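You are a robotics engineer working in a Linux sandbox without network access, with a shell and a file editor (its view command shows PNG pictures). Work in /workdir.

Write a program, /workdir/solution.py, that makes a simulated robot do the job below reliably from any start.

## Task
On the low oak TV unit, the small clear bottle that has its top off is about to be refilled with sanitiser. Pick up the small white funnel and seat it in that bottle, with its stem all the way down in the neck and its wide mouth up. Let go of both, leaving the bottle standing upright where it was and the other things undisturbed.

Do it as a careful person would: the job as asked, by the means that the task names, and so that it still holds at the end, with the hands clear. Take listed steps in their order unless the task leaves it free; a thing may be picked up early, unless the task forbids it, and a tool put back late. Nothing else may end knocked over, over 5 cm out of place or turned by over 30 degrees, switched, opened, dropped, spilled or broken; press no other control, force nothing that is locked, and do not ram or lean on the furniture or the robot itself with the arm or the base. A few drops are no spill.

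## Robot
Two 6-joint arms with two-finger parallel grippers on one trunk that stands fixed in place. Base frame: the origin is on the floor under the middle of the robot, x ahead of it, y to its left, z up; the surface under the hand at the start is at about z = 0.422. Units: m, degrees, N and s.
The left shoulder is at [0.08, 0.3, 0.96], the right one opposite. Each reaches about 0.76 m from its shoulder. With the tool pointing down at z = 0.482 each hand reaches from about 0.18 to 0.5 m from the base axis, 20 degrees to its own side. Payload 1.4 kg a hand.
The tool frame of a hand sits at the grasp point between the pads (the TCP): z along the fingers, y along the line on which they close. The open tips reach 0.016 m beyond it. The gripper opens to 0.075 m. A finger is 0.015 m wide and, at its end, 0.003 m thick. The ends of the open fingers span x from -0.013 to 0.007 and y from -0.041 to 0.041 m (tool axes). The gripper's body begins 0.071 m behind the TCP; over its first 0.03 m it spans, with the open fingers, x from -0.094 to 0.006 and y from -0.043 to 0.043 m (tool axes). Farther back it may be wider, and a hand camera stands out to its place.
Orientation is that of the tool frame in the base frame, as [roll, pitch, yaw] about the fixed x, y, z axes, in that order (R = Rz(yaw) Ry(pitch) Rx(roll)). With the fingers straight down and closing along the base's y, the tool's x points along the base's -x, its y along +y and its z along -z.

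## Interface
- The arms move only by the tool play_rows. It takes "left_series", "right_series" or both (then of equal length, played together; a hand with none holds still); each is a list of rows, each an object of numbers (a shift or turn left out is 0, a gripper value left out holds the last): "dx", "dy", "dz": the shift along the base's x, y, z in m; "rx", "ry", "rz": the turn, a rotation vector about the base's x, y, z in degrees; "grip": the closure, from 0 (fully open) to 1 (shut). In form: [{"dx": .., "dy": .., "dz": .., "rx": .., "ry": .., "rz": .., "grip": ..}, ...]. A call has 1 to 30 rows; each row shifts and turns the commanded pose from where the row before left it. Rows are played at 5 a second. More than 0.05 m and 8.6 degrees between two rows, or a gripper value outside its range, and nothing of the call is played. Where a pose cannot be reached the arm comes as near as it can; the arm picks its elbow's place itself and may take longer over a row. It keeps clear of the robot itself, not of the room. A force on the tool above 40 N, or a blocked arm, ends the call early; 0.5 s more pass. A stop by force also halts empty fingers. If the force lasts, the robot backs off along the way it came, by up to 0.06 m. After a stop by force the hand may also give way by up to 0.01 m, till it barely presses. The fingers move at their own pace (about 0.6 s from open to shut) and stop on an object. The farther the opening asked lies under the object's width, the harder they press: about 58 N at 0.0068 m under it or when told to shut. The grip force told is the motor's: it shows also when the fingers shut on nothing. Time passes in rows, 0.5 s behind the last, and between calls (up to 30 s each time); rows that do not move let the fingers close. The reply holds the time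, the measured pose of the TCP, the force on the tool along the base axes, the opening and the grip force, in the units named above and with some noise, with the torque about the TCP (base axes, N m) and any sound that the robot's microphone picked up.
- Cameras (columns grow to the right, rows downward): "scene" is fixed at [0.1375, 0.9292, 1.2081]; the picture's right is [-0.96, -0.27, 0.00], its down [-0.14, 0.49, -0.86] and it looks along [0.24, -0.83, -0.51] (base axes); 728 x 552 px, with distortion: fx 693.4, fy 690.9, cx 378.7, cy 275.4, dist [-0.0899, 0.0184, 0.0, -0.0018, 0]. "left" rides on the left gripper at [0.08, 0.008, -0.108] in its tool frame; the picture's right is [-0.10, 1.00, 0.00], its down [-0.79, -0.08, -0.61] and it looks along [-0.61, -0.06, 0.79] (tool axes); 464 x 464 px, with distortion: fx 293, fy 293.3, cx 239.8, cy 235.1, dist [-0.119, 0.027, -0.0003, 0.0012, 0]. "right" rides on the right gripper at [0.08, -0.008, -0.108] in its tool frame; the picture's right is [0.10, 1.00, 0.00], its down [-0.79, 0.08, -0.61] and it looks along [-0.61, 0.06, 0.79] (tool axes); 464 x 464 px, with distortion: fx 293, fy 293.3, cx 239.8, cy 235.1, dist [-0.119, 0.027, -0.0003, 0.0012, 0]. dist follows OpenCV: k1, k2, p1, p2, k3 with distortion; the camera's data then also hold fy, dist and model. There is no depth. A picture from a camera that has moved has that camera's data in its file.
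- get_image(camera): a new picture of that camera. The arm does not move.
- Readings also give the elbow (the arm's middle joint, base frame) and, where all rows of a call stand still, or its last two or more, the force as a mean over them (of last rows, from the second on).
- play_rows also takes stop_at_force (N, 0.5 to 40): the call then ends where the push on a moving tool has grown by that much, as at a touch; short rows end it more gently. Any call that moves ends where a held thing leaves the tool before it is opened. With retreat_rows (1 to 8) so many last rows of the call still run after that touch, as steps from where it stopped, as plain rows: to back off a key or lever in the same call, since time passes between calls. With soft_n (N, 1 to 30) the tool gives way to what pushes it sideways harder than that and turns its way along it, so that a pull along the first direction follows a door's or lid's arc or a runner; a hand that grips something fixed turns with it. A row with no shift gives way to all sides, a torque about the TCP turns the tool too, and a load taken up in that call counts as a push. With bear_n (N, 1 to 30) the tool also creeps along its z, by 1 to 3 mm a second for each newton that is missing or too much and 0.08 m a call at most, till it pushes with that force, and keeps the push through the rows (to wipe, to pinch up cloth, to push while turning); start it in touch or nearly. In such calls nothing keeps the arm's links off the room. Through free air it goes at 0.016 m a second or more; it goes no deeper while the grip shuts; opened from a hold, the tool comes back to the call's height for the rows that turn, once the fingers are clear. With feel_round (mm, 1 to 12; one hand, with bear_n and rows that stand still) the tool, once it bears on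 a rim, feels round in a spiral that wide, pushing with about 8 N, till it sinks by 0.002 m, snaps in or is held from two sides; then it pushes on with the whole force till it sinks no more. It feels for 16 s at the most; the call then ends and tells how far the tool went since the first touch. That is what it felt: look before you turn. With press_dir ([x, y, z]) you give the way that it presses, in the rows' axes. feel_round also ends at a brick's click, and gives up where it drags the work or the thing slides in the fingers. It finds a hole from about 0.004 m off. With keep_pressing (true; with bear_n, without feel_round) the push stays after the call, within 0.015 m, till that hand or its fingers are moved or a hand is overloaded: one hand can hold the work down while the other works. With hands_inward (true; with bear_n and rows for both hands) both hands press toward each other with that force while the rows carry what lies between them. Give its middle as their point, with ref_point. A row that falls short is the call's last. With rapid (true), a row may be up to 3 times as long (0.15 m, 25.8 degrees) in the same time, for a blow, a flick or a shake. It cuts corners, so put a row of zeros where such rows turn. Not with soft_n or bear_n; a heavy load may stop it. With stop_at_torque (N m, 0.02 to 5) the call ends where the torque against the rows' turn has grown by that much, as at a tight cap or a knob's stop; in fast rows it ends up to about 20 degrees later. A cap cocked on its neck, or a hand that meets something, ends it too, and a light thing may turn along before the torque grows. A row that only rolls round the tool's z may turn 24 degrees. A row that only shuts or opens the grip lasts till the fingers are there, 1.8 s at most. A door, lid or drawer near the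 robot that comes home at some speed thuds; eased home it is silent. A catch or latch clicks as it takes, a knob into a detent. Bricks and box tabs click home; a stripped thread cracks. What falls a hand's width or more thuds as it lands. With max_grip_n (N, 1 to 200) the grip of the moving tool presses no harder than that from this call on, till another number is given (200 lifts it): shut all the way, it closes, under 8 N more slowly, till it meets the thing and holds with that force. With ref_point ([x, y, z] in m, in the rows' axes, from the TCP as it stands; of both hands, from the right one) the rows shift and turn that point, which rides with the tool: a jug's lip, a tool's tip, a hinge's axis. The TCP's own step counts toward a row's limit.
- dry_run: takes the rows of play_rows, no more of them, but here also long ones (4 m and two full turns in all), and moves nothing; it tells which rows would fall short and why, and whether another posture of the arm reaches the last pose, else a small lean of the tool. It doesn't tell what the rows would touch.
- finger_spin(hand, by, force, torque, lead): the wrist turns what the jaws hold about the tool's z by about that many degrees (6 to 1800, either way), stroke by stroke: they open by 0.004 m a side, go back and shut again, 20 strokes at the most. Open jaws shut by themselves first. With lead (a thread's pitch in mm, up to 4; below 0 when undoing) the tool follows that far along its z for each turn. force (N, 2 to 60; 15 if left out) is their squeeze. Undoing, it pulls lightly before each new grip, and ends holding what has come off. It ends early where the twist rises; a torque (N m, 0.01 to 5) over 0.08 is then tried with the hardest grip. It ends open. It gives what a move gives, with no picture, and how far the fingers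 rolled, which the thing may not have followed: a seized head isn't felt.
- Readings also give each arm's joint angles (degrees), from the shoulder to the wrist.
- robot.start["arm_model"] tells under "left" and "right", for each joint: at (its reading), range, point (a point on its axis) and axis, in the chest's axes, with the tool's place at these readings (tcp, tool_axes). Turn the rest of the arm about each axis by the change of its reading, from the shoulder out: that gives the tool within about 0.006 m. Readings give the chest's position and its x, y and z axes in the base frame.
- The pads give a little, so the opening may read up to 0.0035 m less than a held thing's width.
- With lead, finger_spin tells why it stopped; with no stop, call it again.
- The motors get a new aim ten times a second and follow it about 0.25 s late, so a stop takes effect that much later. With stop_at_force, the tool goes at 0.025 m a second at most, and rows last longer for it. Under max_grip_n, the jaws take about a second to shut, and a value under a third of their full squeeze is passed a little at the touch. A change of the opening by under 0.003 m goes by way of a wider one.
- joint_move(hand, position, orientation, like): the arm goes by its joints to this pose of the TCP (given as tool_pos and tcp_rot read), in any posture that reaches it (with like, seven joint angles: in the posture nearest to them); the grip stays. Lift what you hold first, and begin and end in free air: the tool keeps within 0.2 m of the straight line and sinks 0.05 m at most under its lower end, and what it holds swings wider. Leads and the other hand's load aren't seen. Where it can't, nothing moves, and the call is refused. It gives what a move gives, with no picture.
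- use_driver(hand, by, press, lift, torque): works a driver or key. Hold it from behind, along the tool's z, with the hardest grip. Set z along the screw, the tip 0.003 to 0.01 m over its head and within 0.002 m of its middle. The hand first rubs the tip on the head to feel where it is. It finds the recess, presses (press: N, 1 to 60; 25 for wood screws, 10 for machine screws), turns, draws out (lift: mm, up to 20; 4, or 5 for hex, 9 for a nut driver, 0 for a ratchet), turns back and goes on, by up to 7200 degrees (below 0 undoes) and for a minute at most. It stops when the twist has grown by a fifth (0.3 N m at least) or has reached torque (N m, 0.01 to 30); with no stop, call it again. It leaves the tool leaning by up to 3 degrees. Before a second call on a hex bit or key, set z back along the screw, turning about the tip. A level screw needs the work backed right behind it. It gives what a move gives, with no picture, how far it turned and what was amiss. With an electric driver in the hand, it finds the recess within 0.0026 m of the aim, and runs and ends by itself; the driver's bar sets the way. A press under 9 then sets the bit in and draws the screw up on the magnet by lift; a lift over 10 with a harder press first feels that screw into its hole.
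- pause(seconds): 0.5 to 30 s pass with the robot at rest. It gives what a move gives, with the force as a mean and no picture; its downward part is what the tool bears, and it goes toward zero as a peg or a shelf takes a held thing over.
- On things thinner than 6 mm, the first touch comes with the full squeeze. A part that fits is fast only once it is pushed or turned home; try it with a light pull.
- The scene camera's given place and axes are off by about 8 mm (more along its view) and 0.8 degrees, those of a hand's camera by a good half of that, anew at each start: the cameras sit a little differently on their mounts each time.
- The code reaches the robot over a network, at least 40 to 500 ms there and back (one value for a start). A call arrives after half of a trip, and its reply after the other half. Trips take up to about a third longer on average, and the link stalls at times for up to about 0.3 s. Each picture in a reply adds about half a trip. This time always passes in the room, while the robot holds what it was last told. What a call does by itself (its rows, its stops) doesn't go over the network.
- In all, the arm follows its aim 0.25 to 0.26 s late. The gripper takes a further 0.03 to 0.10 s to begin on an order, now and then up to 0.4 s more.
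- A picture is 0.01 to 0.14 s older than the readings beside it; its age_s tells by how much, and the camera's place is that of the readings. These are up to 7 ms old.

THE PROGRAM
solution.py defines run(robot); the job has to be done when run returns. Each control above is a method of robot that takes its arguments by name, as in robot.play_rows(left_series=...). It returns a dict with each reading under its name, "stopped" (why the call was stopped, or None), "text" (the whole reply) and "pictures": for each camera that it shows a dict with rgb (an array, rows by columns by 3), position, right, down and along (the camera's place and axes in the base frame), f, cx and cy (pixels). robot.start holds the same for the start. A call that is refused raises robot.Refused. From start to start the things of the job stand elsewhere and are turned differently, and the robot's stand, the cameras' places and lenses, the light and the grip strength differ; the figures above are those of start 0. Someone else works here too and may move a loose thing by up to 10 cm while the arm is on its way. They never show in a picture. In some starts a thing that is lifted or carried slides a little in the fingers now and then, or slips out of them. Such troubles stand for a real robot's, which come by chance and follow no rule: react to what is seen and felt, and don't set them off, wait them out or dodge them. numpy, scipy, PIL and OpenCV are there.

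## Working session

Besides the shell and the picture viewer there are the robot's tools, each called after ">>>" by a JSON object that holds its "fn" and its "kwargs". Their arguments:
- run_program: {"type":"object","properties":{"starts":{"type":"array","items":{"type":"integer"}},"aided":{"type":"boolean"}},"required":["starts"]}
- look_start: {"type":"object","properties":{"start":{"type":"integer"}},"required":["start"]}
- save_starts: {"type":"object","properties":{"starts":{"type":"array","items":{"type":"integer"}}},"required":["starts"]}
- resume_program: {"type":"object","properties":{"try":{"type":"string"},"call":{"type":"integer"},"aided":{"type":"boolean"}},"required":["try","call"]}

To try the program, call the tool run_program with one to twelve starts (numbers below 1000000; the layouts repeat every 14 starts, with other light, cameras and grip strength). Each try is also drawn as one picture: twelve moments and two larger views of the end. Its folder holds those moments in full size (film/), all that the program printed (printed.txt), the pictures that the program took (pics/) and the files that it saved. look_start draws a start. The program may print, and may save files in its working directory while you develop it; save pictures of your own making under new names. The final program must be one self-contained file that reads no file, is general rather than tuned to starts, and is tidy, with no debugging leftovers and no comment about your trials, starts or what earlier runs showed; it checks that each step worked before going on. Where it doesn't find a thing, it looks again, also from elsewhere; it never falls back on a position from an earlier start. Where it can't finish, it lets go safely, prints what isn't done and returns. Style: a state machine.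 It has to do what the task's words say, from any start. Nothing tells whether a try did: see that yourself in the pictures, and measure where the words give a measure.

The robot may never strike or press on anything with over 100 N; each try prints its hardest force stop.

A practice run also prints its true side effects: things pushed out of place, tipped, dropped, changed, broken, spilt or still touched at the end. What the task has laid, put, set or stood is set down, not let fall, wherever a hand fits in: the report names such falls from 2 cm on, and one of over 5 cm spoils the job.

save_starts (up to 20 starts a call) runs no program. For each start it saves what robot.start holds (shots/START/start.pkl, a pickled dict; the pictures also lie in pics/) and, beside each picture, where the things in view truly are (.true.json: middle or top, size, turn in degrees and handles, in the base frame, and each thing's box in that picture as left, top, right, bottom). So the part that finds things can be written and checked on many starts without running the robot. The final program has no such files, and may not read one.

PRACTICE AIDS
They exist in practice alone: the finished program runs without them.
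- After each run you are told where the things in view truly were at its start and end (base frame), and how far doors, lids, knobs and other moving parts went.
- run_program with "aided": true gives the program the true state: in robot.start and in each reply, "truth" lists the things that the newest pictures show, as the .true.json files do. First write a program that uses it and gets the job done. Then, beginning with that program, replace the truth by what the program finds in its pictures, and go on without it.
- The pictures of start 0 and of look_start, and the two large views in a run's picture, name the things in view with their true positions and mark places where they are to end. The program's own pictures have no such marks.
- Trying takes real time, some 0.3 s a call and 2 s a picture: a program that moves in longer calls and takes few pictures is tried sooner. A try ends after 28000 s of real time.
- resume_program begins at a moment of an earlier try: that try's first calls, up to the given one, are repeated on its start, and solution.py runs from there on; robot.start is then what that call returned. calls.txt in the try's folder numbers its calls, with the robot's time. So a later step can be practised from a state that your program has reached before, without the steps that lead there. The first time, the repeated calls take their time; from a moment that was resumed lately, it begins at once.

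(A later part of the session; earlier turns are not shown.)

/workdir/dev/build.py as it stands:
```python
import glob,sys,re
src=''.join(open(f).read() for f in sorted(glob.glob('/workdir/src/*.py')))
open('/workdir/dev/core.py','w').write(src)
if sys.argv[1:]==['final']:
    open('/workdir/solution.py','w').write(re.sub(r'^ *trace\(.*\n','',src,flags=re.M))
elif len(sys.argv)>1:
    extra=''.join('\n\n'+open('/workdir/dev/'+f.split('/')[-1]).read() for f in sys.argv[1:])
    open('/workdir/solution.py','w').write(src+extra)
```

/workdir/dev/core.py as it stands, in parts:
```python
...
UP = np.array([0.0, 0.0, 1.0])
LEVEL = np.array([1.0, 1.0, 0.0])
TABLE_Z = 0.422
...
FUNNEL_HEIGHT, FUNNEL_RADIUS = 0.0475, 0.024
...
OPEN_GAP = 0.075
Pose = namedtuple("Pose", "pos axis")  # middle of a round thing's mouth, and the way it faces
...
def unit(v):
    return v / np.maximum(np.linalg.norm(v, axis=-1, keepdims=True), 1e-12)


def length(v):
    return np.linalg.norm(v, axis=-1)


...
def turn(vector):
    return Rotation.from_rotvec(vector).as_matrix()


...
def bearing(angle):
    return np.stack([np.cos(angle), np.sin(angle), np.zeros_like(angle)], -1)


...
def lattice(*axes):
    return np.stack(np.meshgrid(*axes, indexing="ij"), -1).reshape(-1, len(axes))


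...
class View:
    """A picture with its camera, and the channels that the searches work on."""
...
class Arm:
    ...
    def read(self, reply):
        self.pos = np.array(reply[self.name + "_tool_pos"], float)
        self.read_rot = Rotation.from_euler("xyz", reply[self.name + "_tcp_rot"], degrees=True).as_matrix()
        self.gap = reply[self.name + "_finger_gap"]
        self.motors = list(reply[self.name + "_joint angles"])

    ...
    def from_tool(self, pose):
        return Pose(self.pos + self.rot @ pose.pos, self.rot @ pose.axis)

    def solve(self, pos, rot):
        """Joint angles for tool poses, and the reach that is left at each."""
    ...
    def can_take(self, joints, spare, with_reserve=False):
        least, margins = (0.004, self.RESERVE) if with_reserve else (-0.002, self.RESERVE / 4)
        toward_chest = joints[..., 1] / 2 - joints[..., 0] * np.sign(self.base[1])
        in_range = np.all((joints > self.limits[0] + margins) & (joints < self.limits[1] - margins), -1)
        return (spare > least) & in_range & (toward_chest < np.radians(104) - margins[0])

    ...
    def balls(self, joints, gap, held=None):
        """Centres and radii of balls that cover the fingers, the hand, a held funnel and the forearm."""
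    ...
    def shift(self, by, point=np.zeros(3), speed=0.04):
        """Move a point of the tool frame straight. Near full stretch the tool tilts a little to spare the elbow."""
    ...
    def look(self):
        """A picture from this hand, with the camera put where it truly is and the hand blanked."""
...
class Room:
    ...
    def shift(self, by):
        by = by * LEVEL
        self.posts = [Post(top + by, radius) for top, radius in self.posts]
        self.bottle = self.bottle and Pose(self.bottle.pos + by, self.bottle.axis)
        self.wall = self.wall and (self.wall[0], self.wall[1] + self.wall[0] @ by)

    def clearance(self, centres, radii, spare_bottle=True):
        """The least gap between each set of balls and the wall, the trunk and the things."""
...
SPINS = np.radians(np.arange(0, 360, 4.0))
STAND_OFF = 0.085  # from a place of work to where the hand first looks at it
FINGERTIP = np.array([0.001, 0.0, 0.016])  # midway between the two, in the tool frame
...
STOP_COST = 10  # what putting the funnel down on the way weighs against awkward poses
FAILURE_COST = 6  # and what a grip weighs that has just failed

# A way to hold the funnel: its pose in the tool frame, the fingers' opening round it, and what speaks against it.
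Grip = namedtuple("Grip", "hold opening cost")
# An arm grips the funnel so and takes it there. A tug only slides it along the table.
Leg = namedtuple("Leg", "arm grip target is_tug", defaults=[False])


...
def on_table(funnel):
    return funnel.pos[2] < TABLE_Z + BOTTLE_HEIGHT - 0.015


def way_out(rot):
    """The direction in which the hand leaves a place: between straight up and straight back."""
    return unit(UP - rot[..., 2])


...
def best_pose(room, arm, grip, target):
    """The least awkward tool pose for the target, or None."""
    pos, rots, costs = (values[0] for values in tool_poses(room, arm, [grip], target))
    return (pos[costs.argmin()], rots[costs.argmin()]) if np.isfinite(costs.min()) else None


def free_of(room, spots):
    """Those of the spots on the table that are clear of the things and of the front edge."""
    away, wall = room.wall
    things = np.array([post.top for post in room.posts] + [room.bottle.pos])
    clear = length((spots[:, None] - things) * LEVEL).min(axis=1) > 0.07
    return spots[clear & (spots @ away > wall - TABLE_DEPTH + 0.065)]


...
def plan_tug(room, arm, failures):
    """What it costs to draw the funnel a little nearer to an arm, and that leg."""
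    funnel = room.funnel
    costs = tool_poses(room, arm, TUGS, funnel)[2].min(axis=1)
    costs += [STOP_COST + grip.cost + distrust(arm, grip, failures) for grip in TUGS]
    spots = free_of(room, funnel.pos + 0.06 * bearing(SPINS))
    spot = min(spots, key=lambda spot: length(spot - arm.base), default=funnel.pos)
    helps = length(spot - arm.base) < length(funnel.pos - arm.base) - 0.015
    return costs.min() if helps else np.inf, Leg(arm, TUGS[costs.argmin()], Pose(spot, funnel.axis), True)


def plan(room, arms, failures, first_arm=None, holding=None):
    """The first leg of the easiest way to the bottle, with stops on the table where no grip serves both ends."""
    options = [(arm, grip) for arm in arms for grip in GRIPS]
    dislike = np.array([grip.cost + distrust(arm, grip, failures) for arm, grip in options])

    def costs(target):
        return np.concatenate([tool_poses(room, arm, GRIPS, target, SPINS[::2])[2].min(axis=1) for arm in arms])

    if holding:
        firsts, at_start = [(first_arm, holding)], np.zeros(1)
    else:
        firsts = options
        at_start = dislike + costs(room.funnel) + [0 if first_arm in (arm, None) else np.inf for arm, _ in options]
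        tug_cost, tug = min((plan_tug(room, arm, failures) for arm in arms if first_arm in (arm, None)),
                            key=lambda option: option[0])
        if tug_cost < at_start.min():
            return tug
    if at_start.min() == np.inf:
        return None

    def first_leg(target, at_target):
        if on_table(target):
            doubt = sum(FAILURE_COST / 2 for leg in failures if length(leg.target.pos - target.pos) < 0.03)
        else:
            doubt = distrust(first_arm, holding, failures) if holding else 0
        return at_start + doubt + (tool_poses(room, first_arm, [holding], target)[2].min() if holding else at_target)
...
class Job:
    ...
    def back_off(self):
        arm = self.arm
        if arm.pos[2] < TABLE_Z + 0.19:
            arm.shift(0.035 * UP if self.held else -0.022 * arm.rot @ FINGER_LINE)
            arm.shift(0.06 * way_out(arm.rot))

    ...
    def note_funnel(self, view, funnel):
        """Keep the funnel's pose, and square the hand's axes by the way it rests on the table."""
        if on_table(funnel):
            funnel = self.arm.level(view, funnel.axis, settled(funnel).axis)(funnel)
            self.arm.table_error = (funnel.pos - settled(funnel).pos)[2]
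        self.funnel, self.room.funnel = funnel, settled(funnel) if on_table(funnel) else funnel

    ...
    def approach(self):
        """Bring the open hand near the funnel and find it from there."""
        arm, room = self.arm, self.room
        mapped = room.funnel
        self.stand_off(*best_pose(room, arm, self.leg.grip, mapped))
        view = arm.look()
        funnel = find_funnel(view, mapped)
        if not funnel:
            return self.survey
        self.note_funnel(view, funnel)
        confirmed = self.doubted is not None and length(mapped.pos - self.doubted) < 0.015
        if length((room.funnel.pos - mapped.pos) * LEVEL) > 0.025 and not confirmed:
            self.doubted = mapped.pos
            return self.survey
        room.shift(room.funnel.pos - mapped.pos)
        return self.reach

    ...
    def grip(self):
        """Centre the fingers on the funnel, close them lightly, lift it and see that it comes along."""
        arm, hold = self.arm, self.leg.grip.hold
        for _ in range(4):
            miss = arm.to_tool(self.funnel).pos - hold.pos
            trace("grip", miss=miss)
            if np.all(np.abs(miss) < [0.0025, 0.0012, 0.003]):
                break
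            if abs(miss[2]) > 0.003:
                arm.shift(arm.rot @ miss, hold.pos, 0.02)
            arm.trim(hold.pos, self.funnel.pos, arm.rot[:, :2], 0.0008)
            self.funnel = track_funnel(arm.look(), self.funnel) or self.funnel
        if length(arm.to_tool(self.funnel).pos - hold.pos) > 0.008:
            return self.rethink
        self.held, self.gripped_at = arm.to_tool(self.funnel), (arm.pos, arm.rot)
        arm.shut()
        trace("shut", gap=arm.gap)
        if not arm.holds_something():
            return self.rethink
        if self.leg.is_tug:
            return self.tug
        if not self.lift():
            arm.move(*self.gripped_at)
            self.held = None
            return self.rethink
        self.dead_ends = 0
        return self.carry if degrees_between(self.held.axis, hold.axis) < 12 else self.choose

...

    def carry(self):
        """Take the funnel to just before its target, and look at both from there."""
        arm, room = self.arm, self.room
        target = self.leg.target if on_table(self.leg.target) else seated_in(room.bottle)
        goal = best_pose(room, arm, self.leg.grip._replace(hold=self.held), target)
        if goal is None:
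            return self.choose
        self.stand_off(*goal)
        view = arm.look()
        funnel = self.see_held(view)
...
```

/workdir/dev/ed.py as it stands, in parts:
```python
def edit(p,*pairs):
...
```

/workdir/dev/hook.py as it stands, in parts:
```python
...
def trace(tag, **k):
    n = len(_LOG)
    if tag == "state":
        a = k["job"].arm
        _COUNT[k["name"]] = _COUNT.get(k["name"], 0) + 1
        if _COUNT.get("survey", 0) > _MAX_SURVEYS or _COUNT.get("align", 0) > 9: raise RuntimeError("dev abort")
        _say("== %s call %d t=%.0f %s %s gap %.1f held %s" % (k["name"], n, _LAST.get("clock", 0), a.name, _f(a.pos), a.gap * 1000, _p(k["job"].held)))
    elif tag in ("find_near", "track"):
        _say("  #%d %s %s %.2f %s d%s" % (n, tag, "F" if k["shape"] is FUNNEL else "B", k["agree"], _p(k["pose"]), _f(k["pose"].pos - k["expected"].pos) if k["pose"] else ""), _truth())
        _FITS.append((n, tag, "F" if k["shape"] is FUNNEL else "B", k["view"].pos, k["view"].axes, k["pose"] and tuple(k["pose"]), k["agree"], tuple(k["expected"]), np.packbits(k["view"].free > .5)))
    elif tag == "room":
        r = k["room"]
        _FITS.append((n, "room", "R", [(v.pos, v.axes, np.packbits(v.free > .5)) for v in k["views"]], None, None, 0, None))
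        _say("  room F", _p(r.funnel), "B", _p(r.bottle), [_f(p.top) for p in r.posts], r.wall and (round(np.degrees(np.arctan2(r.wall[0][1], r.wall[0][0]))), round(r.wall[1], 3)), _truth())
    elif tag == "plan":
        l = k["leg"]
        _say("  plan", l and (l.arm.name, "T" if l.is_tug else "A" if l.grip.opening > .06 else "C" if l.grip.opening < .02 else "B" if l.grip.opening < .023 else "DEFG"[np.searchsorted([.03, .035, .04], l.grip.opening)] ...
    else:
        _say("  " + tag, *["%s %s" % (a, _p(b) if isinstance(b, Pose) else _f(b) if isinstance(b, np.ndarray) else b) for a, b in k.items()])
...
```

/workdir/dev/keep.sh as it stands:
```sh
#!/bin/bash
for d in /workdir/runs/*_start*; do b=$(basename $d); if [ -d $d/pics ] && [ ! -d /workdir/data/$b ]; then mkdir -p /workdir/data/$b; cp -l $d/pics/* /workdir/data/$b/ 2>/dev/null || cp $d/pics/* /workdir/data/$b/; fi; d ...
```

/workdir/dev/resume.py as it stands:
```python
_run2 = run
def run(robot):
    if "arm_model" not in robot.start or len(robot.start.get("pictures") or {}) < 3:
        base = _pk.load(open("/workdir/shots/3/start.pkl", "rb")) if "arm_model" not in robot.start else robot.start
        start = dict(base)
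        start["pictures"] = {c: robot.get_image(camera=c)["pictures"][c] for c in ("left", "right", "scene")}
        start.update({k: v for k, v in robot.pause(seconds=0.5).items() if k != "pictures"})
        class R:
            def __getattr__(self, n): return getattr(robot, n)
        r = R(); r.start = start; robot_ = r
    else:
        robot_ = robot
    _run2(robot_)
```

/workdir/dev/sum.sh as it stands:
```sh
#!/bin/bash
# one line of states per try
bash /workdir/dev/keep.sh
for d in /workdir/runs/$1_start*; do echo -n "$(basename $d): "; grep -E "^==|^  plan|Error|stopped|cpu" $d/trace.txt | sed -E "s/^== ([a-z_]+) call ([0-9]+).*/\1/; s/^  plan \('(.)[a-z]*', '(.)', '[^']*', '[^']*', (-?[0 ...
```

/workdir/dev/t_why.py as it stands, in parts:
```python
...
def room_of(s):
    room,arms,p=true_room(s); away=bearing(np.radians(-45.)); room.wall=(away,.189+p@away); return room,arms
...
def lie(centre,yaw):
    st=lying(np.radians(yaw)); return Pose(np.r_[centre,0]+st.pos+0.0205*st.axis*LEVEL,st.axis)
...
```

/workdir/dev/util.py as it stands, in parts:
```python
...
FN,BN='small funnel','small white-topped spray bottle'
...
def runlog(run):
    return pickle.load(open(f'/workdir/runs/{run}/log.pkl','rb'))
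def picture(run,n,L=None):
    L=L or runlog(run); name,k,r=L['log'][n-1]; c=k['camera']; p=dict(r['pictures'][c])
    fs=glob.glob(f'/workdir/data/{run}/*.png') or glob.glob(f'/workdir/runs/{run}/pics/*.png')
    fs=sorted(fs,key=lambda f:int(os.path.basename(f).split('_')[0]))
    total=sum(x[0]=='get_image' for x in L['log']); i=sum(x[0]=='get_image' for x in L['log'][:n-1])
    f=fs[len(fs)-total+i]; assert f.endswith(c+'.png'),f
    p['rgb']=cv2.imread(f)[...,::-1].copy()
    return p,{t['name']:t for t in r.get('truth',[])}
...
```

```bash
cd /workdir/dev && python3 - <<'E'
from ed import edit
edit('f_plan.py',
 ('''# A way to hold the funnel: its pose in the tool frame, the fingers' opening round it, and what speaks against it.
Grip = namedtuple("Grip", "hold opening cost")
# An arm grips the funnel so and takes it there. A tug only slides it along the table.
Leg = namedtuple("Leg", "arm grip target is_tug", defaults=[False])
''','''# A way to hold the funnel: its pose in the tool frame, the fingers' opening round it, what speaks against it,
# and the tool's axes where they are not free to turn round the funnel.
Grip = namedtuple("Grip", "hold opening cost rot", defaults=[None])
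# An arm takes the funnel there with that grip: it carries it, tugs it along the table or rakes it with one finger.
Leg = namedtuple("Leg", "arm grip target manner", defaults=["carry"])
'''),
 ('''    """The least awkward tool pose for the target, or None."""
''','''    """The least awkward tool pose for the target, or None."""
    if grip.rot is not None:
        return target.pos - grip.rot @ grip.hold.pos, grip.rot
'''),
 ('''Pose(spot, funnel.axis), True)
''','''Pose(spot, funnel.axis), "tug")


def plan_rake(room, arm):
    """The leg that hooks one open finger over the crest of a lying funnel's rim to draw it nearer, or None."""
    funnel = room.funnel
    outward = unit((funnel.pos - arm.base) * LEVEL)
    crest = funnel.pos + FUNNEL_RADIUS * unit(UP - funnel.axis * funnel.axis[2])
    choices = lattice(np.r_[-130:-49:10, 50:131:10], np.arange(-30, 31, 5), np.arange(135, 181, 5), [0, 4, 8, 12])
    roll, beyond = choices[:, 0], choices[:, 3] / 1000
    heading = turn(UP * np.arctan2(outward[1], outward[0]))
    rots = heading @ Rotation.from_euler("zxy", choices[:, :3], degrees=True).as_matrix()
    far_tips = FINGERTIP + np.outer(np.sign(rots[:, :, 1] @ outward), [0, OPEN_GAP / 2, 0])
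    pos = crest + np.outer(beyond, outward) - np.einsum("cij,cj->ci", rots, far_tips)
    joints, spare = arm.solve(pos + UP * arm.table_error, rots)
    stroke = -RAKE_STROKE * outward
    ends = [arm.solve(pos + by, rots)[0] for by in (stroke, STAND_OFF * way_out(rots))]
    gap = np.min([room.clearance(*arm.balls(place, OPEN_GAP)) for place in [joints] + ends], axis=0)
    near_tip = (pos + np.einsum("cij,cj->ci", rots, far_tips * [1, -1, 1]))[:, 2] - TABLE_Z
    wants = [(0.014 - beyond) / 0.004, (0.025 - gap) / 0.008, (np.abs(roll) - 90) / 30, (90 - np.abs(roll)) / 30,
             (3 - np.degrees(arm.limits[1, 1] - joints[:, 1])) / 1.5, (0.015 - spare) / 0.008]
    able = arm.can_take(joints, spare - 0.004) & (gap > 0.008) & (near_tip > 0.018)
    if abs(funnel.axis[2]) > 0.8 or not on_table(funnel) or not able.any():
        return None
    best = np.where(able, np.sum(np.maximum(wants, 0) ** 2, axis=0), np.inf).argmin()
    trace("rake", choice=choices[best] / 1000, joints=np.degrees(joints[best]) / 1000, gap=round(gap[best] * 1000), near=round(near_tip[best] * 1000))
    hold = Pose((funnel.pos - pos[best]) @ rots[best], funnel.axis @ rots[best])
    return Leg(arm, Grip(hold, OPEN_GAP, 0, rots[best]), Pose(funnel.pos + stroke, funnel.axis), "rake")
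'''),
 ('''FAILURE_COST = 6  # and what a grip weighs that has just failed
''','''FAILURE_COST = 6  # and what a grip weighs that has just failed
RAKE_STROKE = 0.07
'''),
 ('''        firsts = options
        at_start = dislike + costs(room.funnel) + [0 if first_arm in (arm, None) else np.inf for arm, _ in options]
        tug_cost, tug = min((plan_tug(room, arm, failures) for arm in arms if first_arm in (arm, None)),
                            key=lambda option: option[0])
        if tug_cost < at_start.min():
            return tug
''','''        firsts, to_grip = options, costs(room.funnel)
        first_arms = [first_arm] if first_arm else arms
        at_start = dislike + to_grip + [0 if arm in first_arms else np.inf for arm, _ in options]
        tug_cost, tug = min((plan_tug(room, arm, failures) for arm in first_arms), key=lambda option: option[0])
        if tug_cost < at_start.min():
            return tug
        if to_grip.min() == np.inf:
            return plan_rake(room, min(first_arms, key=lambda arm: length(room.funnel.pos - arm.base)))
'''))
edit('g_job.py',
 ("        if self.leg.is_tug:\n","        if self.leg.manner == \"tug\":\n"),
 ("""            self.note_funnel(view, funnel)
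        return self.grip
""","""            self.note_funnel(view, funnel)
        return self.rake if leg.manner == "rake" else self.grip
"""),
 ('''    def carry(self):
''','''    def rake(self):
        """Press the far finger on the crest of the rim and draw it in, so that the funnel rolls or slides after it."""
        arm, hold = self.arm, self.leg.grip.hold
        start, stroke = self.funnel.pos, (self.leg.target.pos - self.room.funnel.pos) * LEVEL
        for share, dip in ((0.15, 0.007), (1.0, 0.012)):
            arm.shift(start + share * stroke - dip * UP - arm.from_tool(hold).pos, speed=0.03)
            trace("raked", view=arm.look() and 0)
        self.failures.append(self.leg)
        self.back_off()
        return self.survey

    def carry(self):
'''))
s=open('hook.py').read()
s=s.replace('"T" if l.is_tug else','"T" if l.manner == "tug" else "R" if l.manner == "rake" else')
open('hook.py','w').write(s)
E
cd /workdir && python3 dev/build.py hook.py && cd dev && cat > t_rake.py <<'E'
from t_why import *
import core
core.trace=lambda tag,**k: tag=='rake' and print('    ',{a:(np.round(b*1000) if isinstance(b,np.ndarray) else b) for a,b in k.items()},end='')
for s,c,yaw in((2,[.625,.123],-105),(2,[.624,.132],-70),(9,[.634,.186],-91)):
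    room,arms=room_of(s); room.funnel=lie(c,yaw); print(s,c,yaw)
    for te in (.005,0,-.005,-.009,-.012,-.015):
        for a in arms:a.table_error=te
        t=time.time(); l=plan_rake(room,arms[0]); print('  te',te,bool(l),'%.1fs'%(time.time()-t))
E
python3 t_rake.py
```

```text
2 [0.625, 0.123] -105
     {'choice': array([ 50.,  25., 135.,  12.]), 'joints': array([-15., 113.,  28.,  -5., -28.,  53.]), 'gap': 31, 'near': 18}  te 0.005 True 1.2s
     {'choice': array([ 50.,  25., 135.,  12.]), 'joints': array([-15., 115.,  25.,  -4., -28.,  53.]), 'gap': 31, 'near': 18}  te 0 True 1.0s
     {'choice': array([ 50.,  20., 140.,  12.]), 'joints': array([-17., 116.,  19.,   5., -21.,  52.]), 'gap': 20, 'near': 20}  te -0.005 True 1.0s
     {'choice': array([ 50.,  20., 140.,   8.]), 'joints': array([-17., 116.,  20.,   4., -21.,  52.]), 'gap': 21, 'near': 20}  te -0.009 True 1.0s
     {'choice': array([ 50.,  20., 140.,   8.]), 'joints': array([-17., 118.,  18.,   5., -21.,  52.]), 'gap': 19, 'near': 20}  te -0.012 True 1.0s
     {'choice': array([ 50.,  20., 140.,   4.]), 'joints': array([-17., 117.,  20.,   4., -21.,  52.]), 'gap': 21, 'near': 20}  te -0.015 True 0.9s
2 [0.624, 0.132] -70
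     {'choice': array([ 50.,  25., 135.,  12.]), 'joints': array([-14., 114.,  27.,  -4., -28.,  53.]), 'gap': 41, 'near': 18}  te 0.005 True 1.0s
     {'choice': array([ 50.,  25., 135.,  12.]), 'joints': array([-14., 116.,  24.,  -3., -28.,  53.]), 'gap': 38, 'near': 18}  te 0 True 1.0s
     {'choice': array([ 50.,  20., 140.,   8.]), 'joints': array([-16., 115.,  21.,   4., -21.,  51.]), 'gap': 27, 'near': 20}  te -0.005 True 1.1s
     {'choice': array([ 50.,  20., 140.,   8.]), 'joints': array([-16., 117.,  18.,   5., -21.,  51.]), 'gap': 25, 'near': 20}  te -0.009 True 1.0s
     {'choice': array([ 50.,  20., 140.,   4.]), 'joints': array([-16., 117.,  20.,   4., -21.,  51.]), 'gap': 26, 'near': 20}  te -0.012 True 1.0s
     {'choice': array([-50., -20., 140.,   0.]), 'joints': array([-18., 116.,  22.,   1.,  20., -50.]), 'gap': 23, 'near': 20}  te -0.015 True 1.0s
9 [0.634, 0.186] -91
     {'choice': array([ 60.,  25., 145.,  12.]), 'joints': array([ -9., 112.,  24.,  11., -27.,  64.]), 'gap': 45, 'near': 20}  te 0.005 True 1.0s
     {'choice': array([ 60.,  25., 145.,  12.]), 'joints': array([ -9., 114.,  20.,  12., -27.,  64.]), 'gap': 45, 'near': 20}  te 0 True 1.0s
     {'choice': array([ 50.,  25., 135.,  12.]), 'joints': array([ -9., 115.,  27.,  -5., -28.,  53.]), 'gap': 41, 'near': 18}  te -0.005 True 1.0s
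     {'choice': array([ 50.,  20., 140.,  12.]), 'joints': array([-11., 115.,  22.,   3., -21.,  52.]), 'gap': 32, 'near': 20}  te -0.009 True 1.0s
     {'choice': array([ 50.,  20., 140.,  12.]), 'joints': array([-11., 117.,  20.,   4., -21.,  52.]), 'gap': 32, 'near': 20}  te -0.012 True 0.9s
     {'choice': array([ 50.,  20., 140.,   8.]), 'joints': array([-11., 116.,  21.,   3., -21.,  52.]), 'gap': 34, 'near': 20}  te -0.015 True 1.0s
```

```bash
cd /workdir && python3 dev/build.py hook.py resume.py && tail -5 solution.py && sed -n 22,27p runs/036_start86/calls.txt
```

```text
            def __getattr__(self, n): return getattr(robot, n)
        r = R(); r.start = start; robot_ = r
    else:
        robot_ = robot
    _run2(robot_)
22 75.7 s play_rows
23 77.5 s play_rows
24 80.4 s play_rows
25 82.0 s play_rows
26 86.3 s play_rows
27 86.4 s get_image
```

>>> {"fn": "resume_program", "kwargs": {"try": "038_start114", "call": 24, "aided": true}}

```text
start 114: the program ran to its end; ended at 787 s after 250 calls; force stops 0; side effects: none; picture: runs/039_start114/film.png
truly, at the start (base frame, m): small funnel middle [0.53, 0.112, 0.445], turned 147.0 degrees; small white-topped spray bottle middle [0.621, -0.085, 0.467], turned 98.0 degrees; large black pump head middle [0.409, -0.158, 0.654], slid to -0.0 (shut 0.0, open 0.014); large black pump top middle [0.405, -0.163, 0.531], turned 165.0 degrees; large black-topped pump bottle middle [0.405, -0.163, 0.52], turned 165.0 degrees; small pink pump middle [0.565, -0.005, 0.533], slid to -0.0 (shut 0.0, open 0.006); pink pump top middle [0.561, -0.001, 0.474], turned -41.0 degrees; small pink-topped lotion bottle middle [0.561, -0.001, 0.467], turned -41.0 degrees; pink spray button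 middle [0.623, 0.057, 0.533], slid to -0.0 (shut 0.0, open 0.005); clear spray cover middle [0.623, 0.057, 0.529], turned -35.0 degrees; pink spray top middle [0.623, 0.057, 0.475], turned -35.0 degrees; small pink-topped spray bottle middle [0.623, 0.057, 0.467], turned -35.0 degrees
truly, at the end (base frame, m): small funnel middle [0.621, -0.085, 0.515], turned 64.0 degrees; small white-topped spray bottle middle [0.621, -0.085, 0.467], turned 98.0 degrees; large black pump head middle [0.409, -0.158, 0.654], slid to -0.0 (shut 0.0, open 0.014); large black pump top middle [0.405, -0.163, 0.531], turned 165.0 degrees; large black-topped pump bottle middle [0.405, -0.163, 0.52], turned 165.0 degrees
truly, parts that move: large black pump head slides from 0 (shut) to 14 (open) mm: -0 at the start, -0 to -0 on the way, -0 at the end; small pink pump slides from 0 (shut) to 6 (open) mm: -0 at the start, -0 to -0 on the way, -0 at the end; pink spray button slides from 0 (shut) to 5 (open) mm: -0 at the start, -0 to -0 on the way, -0 at the end; white spray button slides from 0 (shut) to 5 (open) mm: -0 at the start, -0 to -0 on the way, -0 at the end
Done: the funnel is seated in the bottle.
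```

```bash
cd /workdir && bash dev/sum.sh 039 && sed -n 1,75p runs/039_start114/trace.txt | grep -v "^  cost" | awk '/== survey/{s++} s<3' | cut -c1-190 | grep -v "follow move \[[-0-9.]\{5,\}" | head -50
```

```text
039_start114: survey choose (lR112>444) approach reach (lR-34>444) rake survey choose (lR-33>444) approach reach (lR-33>444) rake survey choose (lT0>444) approach reach (lR-37>444) rake survey choose (lE6>444) approach reach (lE6>444) grip rethink recover survey choose (lD6>469) approach reach (lD6>469) grip choose (lD-6>469) carry set_down survey choose (rA42>538) approach reach (rA42>538) grip carry align enter withdraw enter insert check finish cpu 318 t=781
== survey call 0 t=0 left [308.1 329.5 800.5] gap 74.9 held None
  follow move [1.8 1.0 -0.4] miss [1.5 -0.5 0.9] jm [-0.0 -0.3 0.1 -0.3 -0.1 -0.0] lag [-0.1 -0.5 0.3 -0.2 0.4 0.4]
  follow move [-0.6 0.3 0.6] miss [0.8 0.3 0.6] jm [-0.0 -0.5 0.3 -0.4 0.2 -0.1] lag [0.2 -0.3 -0.0 -0.0 -0.5 0.5]
  follow move [79.1 199.7 -20.6] miss [-1.5 1.0 -2.0] jm [0.2 0.3 0.0 -0.1 0.1 0.2] lag [-0.0 0.5 -0.3 0.5 0.2 0.1]
  room F [624.7 120.2 444.2]<yaw -79 tilt 67> B [611.8 -80.9 513.0][0.0 0.0] ['[621.5 66.6 546.0]', '[556.7 6.4 546.0]', '[394.6 -154.5 622.0]', '[394.6 -154.5 672.0]', '[659.8 93.8 546.0]']
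== choose call 13 t=106 left [312.4 330.0 801.2] gap 74.9 held None
  rake choice [50.0 25.0 135.0 12.0] joints [-14.2 115.2 24.4 -1.0 -26.1 53.8] gap 19 near 18
  plan ('left', 'R', '[12.2 19.5 28.8]', '[-92.5 -0.8 38.0]', 112, '[558.0 141.4 444.2]<yaw -79 tilt 67>')
== approach call 13 t=106 left [312.4 330.0 801.2] gap 74.9 held None
  #15 find_near F 0.93 [624.2 103.3 429.5]<yaw -77 tilt 65> d[-0.5 -16.9 -14.7]  TF[624, 132, 435] t67 TB[621, -85] t0
== reach call 15 t=141 left [569.8 149.2 541.0] gap 74.9 held None
  rake choice [-50.0 -20.0 140.0 4.0] joints [-18.6 116.5 22.7 0.3 19.6 -50.5] gap 21 near 20
  plan ('left', 'R', '[20.0 -35.7 29.8]', '[17.1 -95.3 -25.0]', -34, '[556.9 130.7 444.2]<yaw -77 tilt 67>')
  follow move [-5.2 -10.5 4.1] miss [-0.2 -0.6 -1.2] jm [-0.0 0.2 -0.5 0.6 -0.2 0.1] lag [-0.1 0.6 0.1 -1.0 0.5 -0.4]
  follow move [0.5 0.7 -15.7] miss [1.3 -0.3 -0.1] jm [-0.0 0.2 -0.5 0.5 0.2 -0.5] lag [0.2 0.6 0.2 -0.9 -0.5 0.2]
  #19 track F 0.92 [627.7 111.6 430.5]<yaw -79 tilt 66> d[4.6 3.5 3.4]  TF[624, 132, 435] t67 TB[621, -85] t0
  follow move [16.8 9.1 -30.4] miss [-0.5 -0.2 -1.1] jm [-0.1 0.2 -0.3 0.5 0.2 -0.2] lag [0.2 0.6 0.0 -0.0 -0.5 0.6]
  #21 track F 0.77 [629.8 113.3 429.7]<yaw -79 tilt 67> d[2.6 -0.7 0.0]  TF[624, 132, 435] t67 TB[621, -85] t0
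  follow move [10.8 3.7 -25.9] miss [-1.8 0.2 -1.3] jm [-0.1 0.0 0.4 -0.3 0.2 -0.1] lag [0.3 0.8 -0.7 0.8 -0.5 0.4]
  #23 track F 0.67 [632.0 111.9 430.5]<yaw -75 tilt 68> d[2.1 -1.3 0.8]  TF[624, 132, 435] t67 TB[621, -85] t0
  follow move [12.7 -4.3 -14.5] miss [0.1 -0.7 0.2] jm [-0.0 -0.1 0.1 -0.2 -0.2 -0.1] lag [-0.2 0.9 -0.5 0.6 0.5 -0.3]
  #25 track F 0.63 [632.0 108.5 430.8]<yaw -78 tilt 67> d[-0.1 -3.1 -0.1]  TF[624, 132, 435] t67 TB[621, -85] t0
== rake call 25 t=163 left [602.7 146.9 455.3] gap 74.9 held None
  follow move [-9.9 0.8 -9.3] miss [4.5 -2.6 4.3] jm [-0.1 -0.3 0.2 -1.0 0.0 -0.2] lag [-0.1 1.1 0.1 0.5 0.3 -0.2]
  raked view 0
  raked view 0
  follow move [-9.2 0.0 20.1] miss [-1.8 -1.0 -0.2] jm [-0.2 -0.1 0.5 -0.3 -0.0 -0.1] lag [-0.0 -0.7 -0.1 -0.1 0.3 -0.2]
== survey call 31 t=177 left [498.2 159.5 518.4] gap 74.9 held None
  follow move [-2.2 0.0 -2.4] miss [-0.7 0.1 -0.7] jm [0.0 0.3 -0.1 0.1 -0.0 0.0] lag [-0.2 0.5 0.4 -0.5 0.3 -0.4]
  follow move [80.8 199.8 -19.4] miss [-2.1 0.5 -1.5] jm [0.1 0.3 -0.0 0.2 0.2 0.1] lag [0.0 0.5 -0.3 0.3 0.1 0.2]
  room F [630.3 114.9 444.2]<yaw -84 tilt 67> B [624.4 -89.5 513.0][0.0 0.0] ['[627.9 52.5 546.0]', '[567.5 -7.5 546.0]', '[401.6 -165.1 622.0]', '[401.6 -165.1 672.0]', '[667.2 84.9 546.0]'
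== choose call 42 t=198 left [311.0 329.0 801.0] gap 74.9 held None
  rake choice [-50.0 -25.0 135.0 8.0] joints [-18.7 115.4 24.6 -3.2 22.6 -52.7] gap 22 near 18
  plan ('left', 'R', '[23.0 -31.6 23.9]', '[23.6 -90.1 -36.4]', -33, '[563.7 136.5 444.2]<yaw -84 tilt 67>')
== approach call 42 t=198 left [311.0 329.0 801.0] gap 74.9 held None
  #44 find_near F 0.91 [629.1 123.6 432.4]<yaw -81 tilt 68> d[-1.2 8.7 -11.8]  TF[622, 140, 435] t67 TB[621, -85] t0
== reach call 44 t=234 left [570.3 138.1 540.3] gap 74.9 held None
  rake choice [-50.0 -25.0 135.0 8.0] joints [-18.2 117.0 23.1 -3.1 22.9 -52.5] gap 22 near 18
  plan ('left', 'R', '[22.8 -31.7 24.2]', '[22.0 -91.6 -33.4]', -33, '[562.4 143.7 444.2]<yaw -81 tilt 67>')
  follow move [-0.6 7.8 0.9] miss [-3.9 0.9 -3.8] jm [0.0 0.3 0.3 -0.3 -0.2 0.1] lag [0.2 -1.1 0.0 -0.2 0.5 0.2]
  follow move [4.1 -0.8 -7.8] miss [-0.2 -0.3 0.5] jm [-0.0 -0.1 0.1 -0.0 -0.0 0.1] lag [0.2 0.9 -0.5 0.5 -0.3 0.1]
  #48 track F 0.92 [630.4 125.1 432.2]<yaw -81 tilt 68> d[1.2 2.2 -0.3]  TF[622, 140, 435] t67 TB[621, -85] t0
  follow move [15.9 6.0 -32.8] miss [-1.5 0.2 -1.2] jm [0.0 0.1 0.3 -0.4 -0.1 -0.0] lag [0.2 0.7 -0.7 0.8 -0.2 0.4]
  #50 track F 0.85 [631.4 123.0 432.0]<yaw -81 tilt 67> d[1.0 -1.9 -0.2]  TF[622, 140, 435] t67 TB[621, -85] t0
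  follow move [10.2 2.9 -26.5] miss [-0.9 -0.2 -0.2] jm [0.0 -0.1 0.4 -0.3 -0.2 -0.0] lag [0.2 0.9 -0.7 0.7 -0.1 0.4]
  #52 track F 0.71 [631.2 121.5 432.1]<yaw -81 tilt 68> d[-0.2 -1.5 0.1]  TF[622, 140, 435] t67 TB[621, -85] t0
  follow move [12.7 -1.2 -16.0] miss [-2.3 0.5 -1.2] jm [0.0 -0.3 0.8 -0.2 -0.2 0.1] lag [0.1 1.1 -1.2 0.6 -0.1 0.2]
  #54 track F 0.63 [632.3 119.8 431.8]<yaw -81 tilt 67> d[1.2 -1.7 -0.4]  TF[622, 140, 435] t67 TB[621, -85] t0
== rake call 54 t=250 left [602.6 154.8 452.8] gap 74.9 held None
  raked view 0
```

```bash
cd /workdir/dev && cat > t_rk.py <<'E'
from replay import *
run=sys.argv[1]; L=runlog(run); T=open(f'/workdir/runs/{run}/trace.txt').read().split('\n')
rows=[]
for i,l in enumerate(T):
    if l.startswith('== rake'):
        n=int(l.split()[3]); ims=[]
        ch=[x for x in T[:i] if x.startswith('  rake choice')][-1]; print(ch)
        for k in range(n,n+8):
            if L['log'][k-1][0]=='get_image' and len(ims)<3:
                p,tr=picture(run,k,L); t=tr.get(FN); v=View(p)
                print('  ',k,t and (t['centre'],t['tilt']))
                im=cv2.resize((255*(p['rgb']/255)**.7).astype(np.uint8)[::-1,::-1,::-1][130:400,100:370],(400,400)); ims.append(im)
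        for x in T[i+1:i+6]:
            if 'follow' in x: print(x[:130])
        while len(ims)<3: ims.append(ims[-1]*0)
        rows.append(np.hstack(ims))
cv2.imwrite('/tmp/rk.png',np.vstack(rows))
E
python3 t_rk.py 039_start114; grep "room F" ../runs/039_start114/trace.txt | sed -E 's/ B \[.*TF/ TF/' | cut -c1-110
```

```text
  rake choice [-50.0 -20.0 140.0 4.0] joints [-18.6 116.5 22.7 0.3 19.6 -50.5] gap 21 near 20
   25 ([0.624, 0.132, 0.435], 67)
   27 ([0.623, 0.135, 0.435], 67)
   29 ([0.622, 0.14, 0.435], 67)
  follow move [-9.9 0.8 -9.3] miss [4.5 -2.6 4.3] jm [-0.1 -0.3 0.2 -1.0 0.0 -0.2] lag [-0.1 1.1 0.1 0.5 0.3 -0.2]
  follow move [-69.2 21.7 -8.8] miss [-0.4 -0.4 -0.9] jm [-0.2 0.2 -0.3 0.2 0.3 -0.2] lag [-0.0 -1.0 0.6 -0.7 -0.0 -0.2]
  follow move [-9.2 0.0 20.1] miss [-1.8 -1.0 -0.2] jm [-0.2 -0.1 0.5 -0.3 -0.0 -0.1] lag [-0.0 -0.7 -0.1 -0.1 0.3 -0.2]
  rake choice [-50.0 -25.0 135.0 8.0] joints [-18.2 117.0 23.1 -3.1 22.9 -52.5] gap 22 near 18
   54 ([0.622, 0.14, 0.435], 67)
   55 ([0.622, 0.14, 0.435], 67)
   57 ([0.62, 0.154, 0.435], 67)
  follow move [-65.6 22.2 -11.6] miss [-0.6 -0.1 -2.0] jm [-0.0 0.4 -0.5 0.2 -0.0 -0.0] lag [-0.1 -1.2 0.8 -0.6 0.3 -0.3]
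  follow move [-11.1 -1.5 19.0] miss [-1.6 -0.7 -2.0] jm [-0.1 0.4 -0.1 -0.3 -0.0 -0.2] lag [-0.0 -1.2 0.4 -0.1 0.3 -0.1]
  follow move [-22.2 -8.3 55.5] miss [-1.5 -0.6 -0.9] jm [-0.1 0.1 0.2 -0.2 -0.2 0.2] lag [-0.1 -0.9 0.1 -0.2 0.5 -0.5]
  rake choice [-50.0 -20.0 140.0 12.0] joints [-15.3 115.2 24.1 0.4 17.3 -51.0] gap 31 near 20
   82 ([0.62, 0.154, 0.435], 67)
   84 ([0.619, 0.155, 0.435], 67)
   86 ([0.609, 0.172, 0.435], 67)
  follow move [-6.9 1.7 -5.4] miss [4.8 -3.5 5.0] jm [-0.2 -0.4 -0.1 -0.3 0.1 -0.3] lag [0.1 0.2 0.5 -0.1 0.2 -0.1]
  follow move [-66.0 22.4 -9.1] miss [-1.1 0.6 -0.9] jm [0.0 0.1 0.2 -0.4 0.1 -0.3] lag [0.2 -0.9 0.1 -0.1 0.2 -0.1]
  follow move [-8.9 -0.2 20.2] miss [-0.9 0.5 -0.8] jm [0.1 0.1 0.2 -0.4 -0.1 0.0] lag [-0.2 -0.9 0.1 -0.1 0.4 -0.4]
  room F [624.7 120.2 444.2]<yaw -79 tilt 67> TF[624, 132, 435] t67 TB[621, -85] t0
  room F [630.3 114.9 444.2]<yaw -84 tilt 67> TF[622, 140, 435] t67 TB[621, -85] t0
  room F [622.2 137.3 444.2]<yaw -99 tilt 66> TF[620, 154, 435] t67 TB[621, -85] t0
  room F [608.9 158.1 444.2]<yaw -109 tilt 67> TF[609, 172, 435] t67 TB[621, -85] t0
  room F [598.4 160.5 444.2]<yaw -135 tilt 67> TF[615, 164, 435] t67 TB[621, -85] t0
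  room F [460.6 48.4 469.5][0.0 0.0] TF[463, 43, 445] t0 TB[621, -85] t0
```

View /tmp/rk.png

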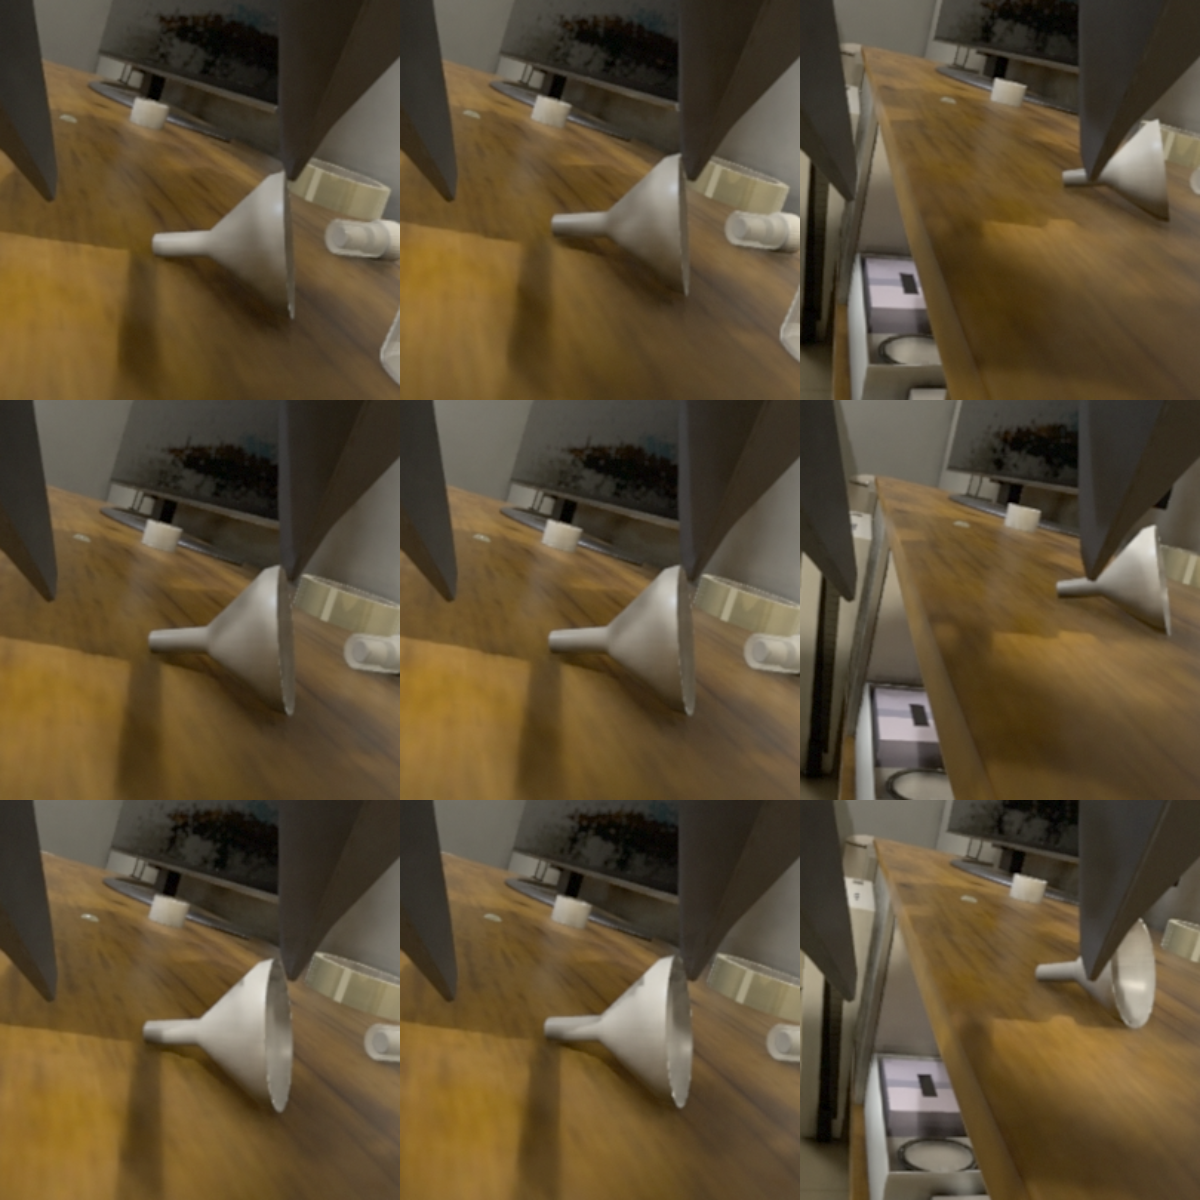

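```bash
cd /workdir/dev && python3 - <<'E'
from ed import edit
edit('f_plan.py',
 (('def plan_rake(room, arm):','def plan(room, arms'),'''def plan_rake(room, arm):
    """The leg that sets one open finger before the mouth of a lying funnel to draw it nearer, or None."""
    funnel = room.funnel
    inward, stemward = unit((arm.base - funnel.pos) * LEVEL), unit(-funnel.axis * LEVEL)
    middle = funnel.pos + 0.02 * stemward
    strokes = free_of(room, middle + 0.06 * bearing(SPINS)) - middle
    if abs(funnel.axis[2]) > 0.8 or inward @ stemward < -0.5 or not on_table(funnel) or not len(strokes):
        return None
    stroke = strokes[(strokes @ (stemward + 0.7 * inward)).argmax()]
    choices = lattice(np.arange(-100, 101, 10), np.arange(-30, 31, 5), np.arange(130, 171, 5), [0, 3, 6, 9])
    heading, depth = np.arctan2(-inward[1], -inward[0]), choices[:, 3] / 1000
    rots = turn(UP * heading) @ Rotation.from_euler("zxy", choices[:, :3], degrees=True).as_matrix()
    facing = rots[:, :, 1] @ funnel.axis
    tips = rots @ FINGERTIP + np.multiply.outer([1, -1], np.sign(facing)[:, None] * rots[:, :, 1] * OPEN_GAP / 2)
    rise = np.outer(FUNNEL_RADIUS - depth, unit(UP - funnel.axis * funnel.axis[2]))
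    pos = funnel.pos + rise + np.outer(0.003 + 0.006 * np.abs(rots[:, :, 0] @ funnel.axis), funnel.axis) - tips[0]
    joints, spare = arm.solve(pos + UP * arm.table_error, rots)
    able = arm.can_take(joints, spare - 0.004) & ((pos + tips[1])[:, 2] > TABLE_Z + RAKE_DIP + 0.005)
    if not able.any():
        return None
    pos, rots, joints, spare, depth, facing = (values[able] for values in (pos, rots, joints, spare, depth, facing))
    gap = np.min([room.clearance(*arm.balls(arm.solve(pos + by, rots)[0], OPEN_GAP))
                  for by in (0, stroke, STAND_OFF * way_out(rots))], axis=0)
    wants = [(0.009 - depth) / 0.003, (0.025 - gap) / 0.008, (1 - np.abs(facing)) / 0.2,
             (3 - np.degrees(arm.limits[1, 1] - joints[:, 1])) / 1.5, (0.015 - spare) / 0.008]
    best = np.where(gap > 0.008, np.sum(np.maximum(wants, 0) ** 2, axis=0), np.inf).argmin()
    trace("rake", choice=choices[able][best] / 1000, joints=np.degrees(joints[best]) / 1000, gap=round(gap[best] * 1000), facing=round(facing[best], 2), stroke=stroke)
    grip = Grip(Pose((funnel.pos - pos[best]) @ rots[best], funnel.axis @ rots[best]), OPEN_GAP, 0, rots[best])
    return Leg(arm, grip, Pose(funnel.pos + stroke, funnel.axis), "rake") if gap[best] > 0.008 else None


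'''),
 ("RAKE_STROKE = 0.07\n","RAKE_DIP = 0.007  # how far a raking finger sinks as it comes in from the edge of reach\n"))
edit('g_job.py',
 (('    def rake(self):','    def carry(self):'),'''    def rake(self):
        """Draw the funnel in with the finger that is before its mouth, till a grip can reach it."""
        arm, hold = self.arm, self.leg.grip.hold
        start = self.funnel.pos + 0.009 * unit((arm.base - self.funnel.pos) * LEVEL) - RAKE_DIP * UP
        for goal in (start, start + self.leg.target.pos - self.room.funnel.pos):
            arm.shift(goal - arm.from_tool(hold).pos, speed=0.03)
            trace("raked", view=arm.look() and 0)
        self.back_off()
        return self.survey

'''))
E
grep -n "def plan(room" ../src/f_plan.py; grep -n "def carry" ../src/g_job.py; cd /workdir && python3 dev/build.py hook.py && cd dev && cat > t_rake.py <<'E'
from t_why import *
import core
core.trace=lambda tag,**k: tag=='rake' and print('    ',*[(a,np.round(b*1000).astype(int).tolist() if isinstance(b,np.ndarray) else float(b)) for a,b in k.items()],end='')
for s,c,yaw in((2,[.625,.123],-105),(2,[.624,.132],-77),(9,[.634,.186],-91),(2,[.615,.14],-20),(2,[.624,.14],70)):
    room,arms=room_of(s); room.funnel=lie(c,yaw); print(s,c,yaw)
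    for te in (0,-.007,-.012,-.016):
        for a in arms:a.table_error=te
        t=time.time(); l=plan_rake(room,arms[0]); print('  te',te,bool(l))
E
python3 t_rake.py | tr -d "'"
```

```text
188:def plan(room, arms, failures, first_arm=None, holding=None):
386:    def carry(self):
2 [0.625, 0.123] -105
     (choice, [-20, -5, 130, 9]) (joints, [-15, 115, 27, -12, 1, -17]) (gap, 29.0) (facing, -0.96) (stroke, [-19, 57, 0])  te 0 True
     (choice, [-40, -15, 135, 9]) (joints, [-18, 115, 27, -7, 14, -39]) (gap, 23.0) (facing, -0.84) (stroke, [-19, 57, 0])  te -0.007 True
     (choice, [-40, -15, 135, 6]) (joints, [-18, 116, 25, -7, 14, -39]) (gap, 24.0) (facing, -0.84) (stroke, [-19, 57, 0])  te -0.012 True
     (choice, [-40, -15, 135, 3]) (joints, [-18, 117, 25, -7, 14, -39]) (gap, 25.0) (facing, -0.84) (stroke, [-19, 57, 0])  te -0.016 True
2 [0.624, 0.132] -77
     (choice, [-40, -15, 135, 9]) (joints, [-17, 114, 28, -7, 14, -39]) (gap, 27.0) (facing, -0.99) (stroke, [-37, 47, 0])  te 0 True
     (choice, [-40, -15, 135, 6]) (joints, [-17, 115, 26, -7, 14, -39]) (gap, 28.0) (facing, -0.99) (stroke, [-37, 47, 0])  te -0.007 True
     (choice, [-40, -20, 135, 6]) (joints, [-19, 117, 23, -5, 20, -40]) (gap, 23.0) (facing, -0.98) (stroke, [-37, 47, 0])  te -0.012 True
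     (choice, [-40, -20, 135, 0]) (joints, [-19, 116, 25, -6, 20, -40]) (gap, 25.0) (facing, -0.98) (stroke, [-37, 47, 0])  te -0.016 True
9 [0.634, 0.186] -91
     (choice, [-30, -5, 130, 9]) (joints, [-8, 115, 30, -15, 1, -27]) (gap, 58.0) (facing, -0.98) (stroke, [19, 57, 0])  te 0 True
     (choice, [-20, -10, 130, 9]) (joints, [-10, 115, 29, -14, 8, -18]) (gap, 57.0) (facing, -0.96) (stroke, [19, 57, 0])  te -0.007 True
     (choice, [-30, -15, 135, 9]) (joints, [-12, 116, 25, -6, 14, -29]) (gap, 35.0) (facing, -0.93) (stroke, [19, 57, 0])  te -0.012 True
     (choice, [-30, -15, 135, 6]) (joints, [-12, 116, 25, -6, 14, -29]) (gap, 36.0) (facing, -0.93) (stroke, [19, 57, 0])  te -0.016 True
2 [0.615, 0.14] -20
     (choice, [-50, -20, 140, 9]) (joints, [-17, 113, 26, 1, 21, -51]) (gap, 26.0) (facing, -0.83) (stroke, [-59, 8, 0])  te 0 True
     (choice, [-50, -20, 140, 9]) (joints, [-17, 116, 22, 2, 21, -51]) (gap, 26.0) (facing, -0.83) (stroke, [-59, 8, 0])  te -0.007 True
     (choice, [-50, -20, 140, 6]) (joints, [-17, 117, 21, 2, 21, -51]) (gap, 27.0) (facing, -0.83) (stroke, [-59, 8, 0])  te -0.012 True
     (choice, [-50, -20, 140, 3]) (joints, [-17, 117, 22, 2, 21, -51]) (gap, 28.0) (facing, -0.83) (stroke, [-59, 8, 0])  te -0.016 True
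2 [0.624, 0.14] 70
     (choice, [20, 5, 130, 9]) (joints, [-19, 114, 30, -14, -1, 17]) (gap, 25.0) (facing, 0.97) (stroke, [-51, -32, 0])  te 0 True
     (choice, [20, 10, 130, 9]) (joints, [-17, 115, 29, -15, -8, 18]) (gap, 29.0) (facing, 0.94) (stroke, [-51, -32, 0])  te -0.007 True
     (choice, [30, 15, 135, 9]) (joints, [-15, 116, 26, -7, -14, 29]) (gap, 43.0) (facing, 0.89) (stroke, [-51, -32, 0])  te -0.012 True
     (choice, [30, 15, 135, 6]) (joints, [-15, 116, 25, -6, -14, 29]) (gap, 43.0) (facing, 0.89) (stroke, [-51, -32, 0])  te -0.016 True
```

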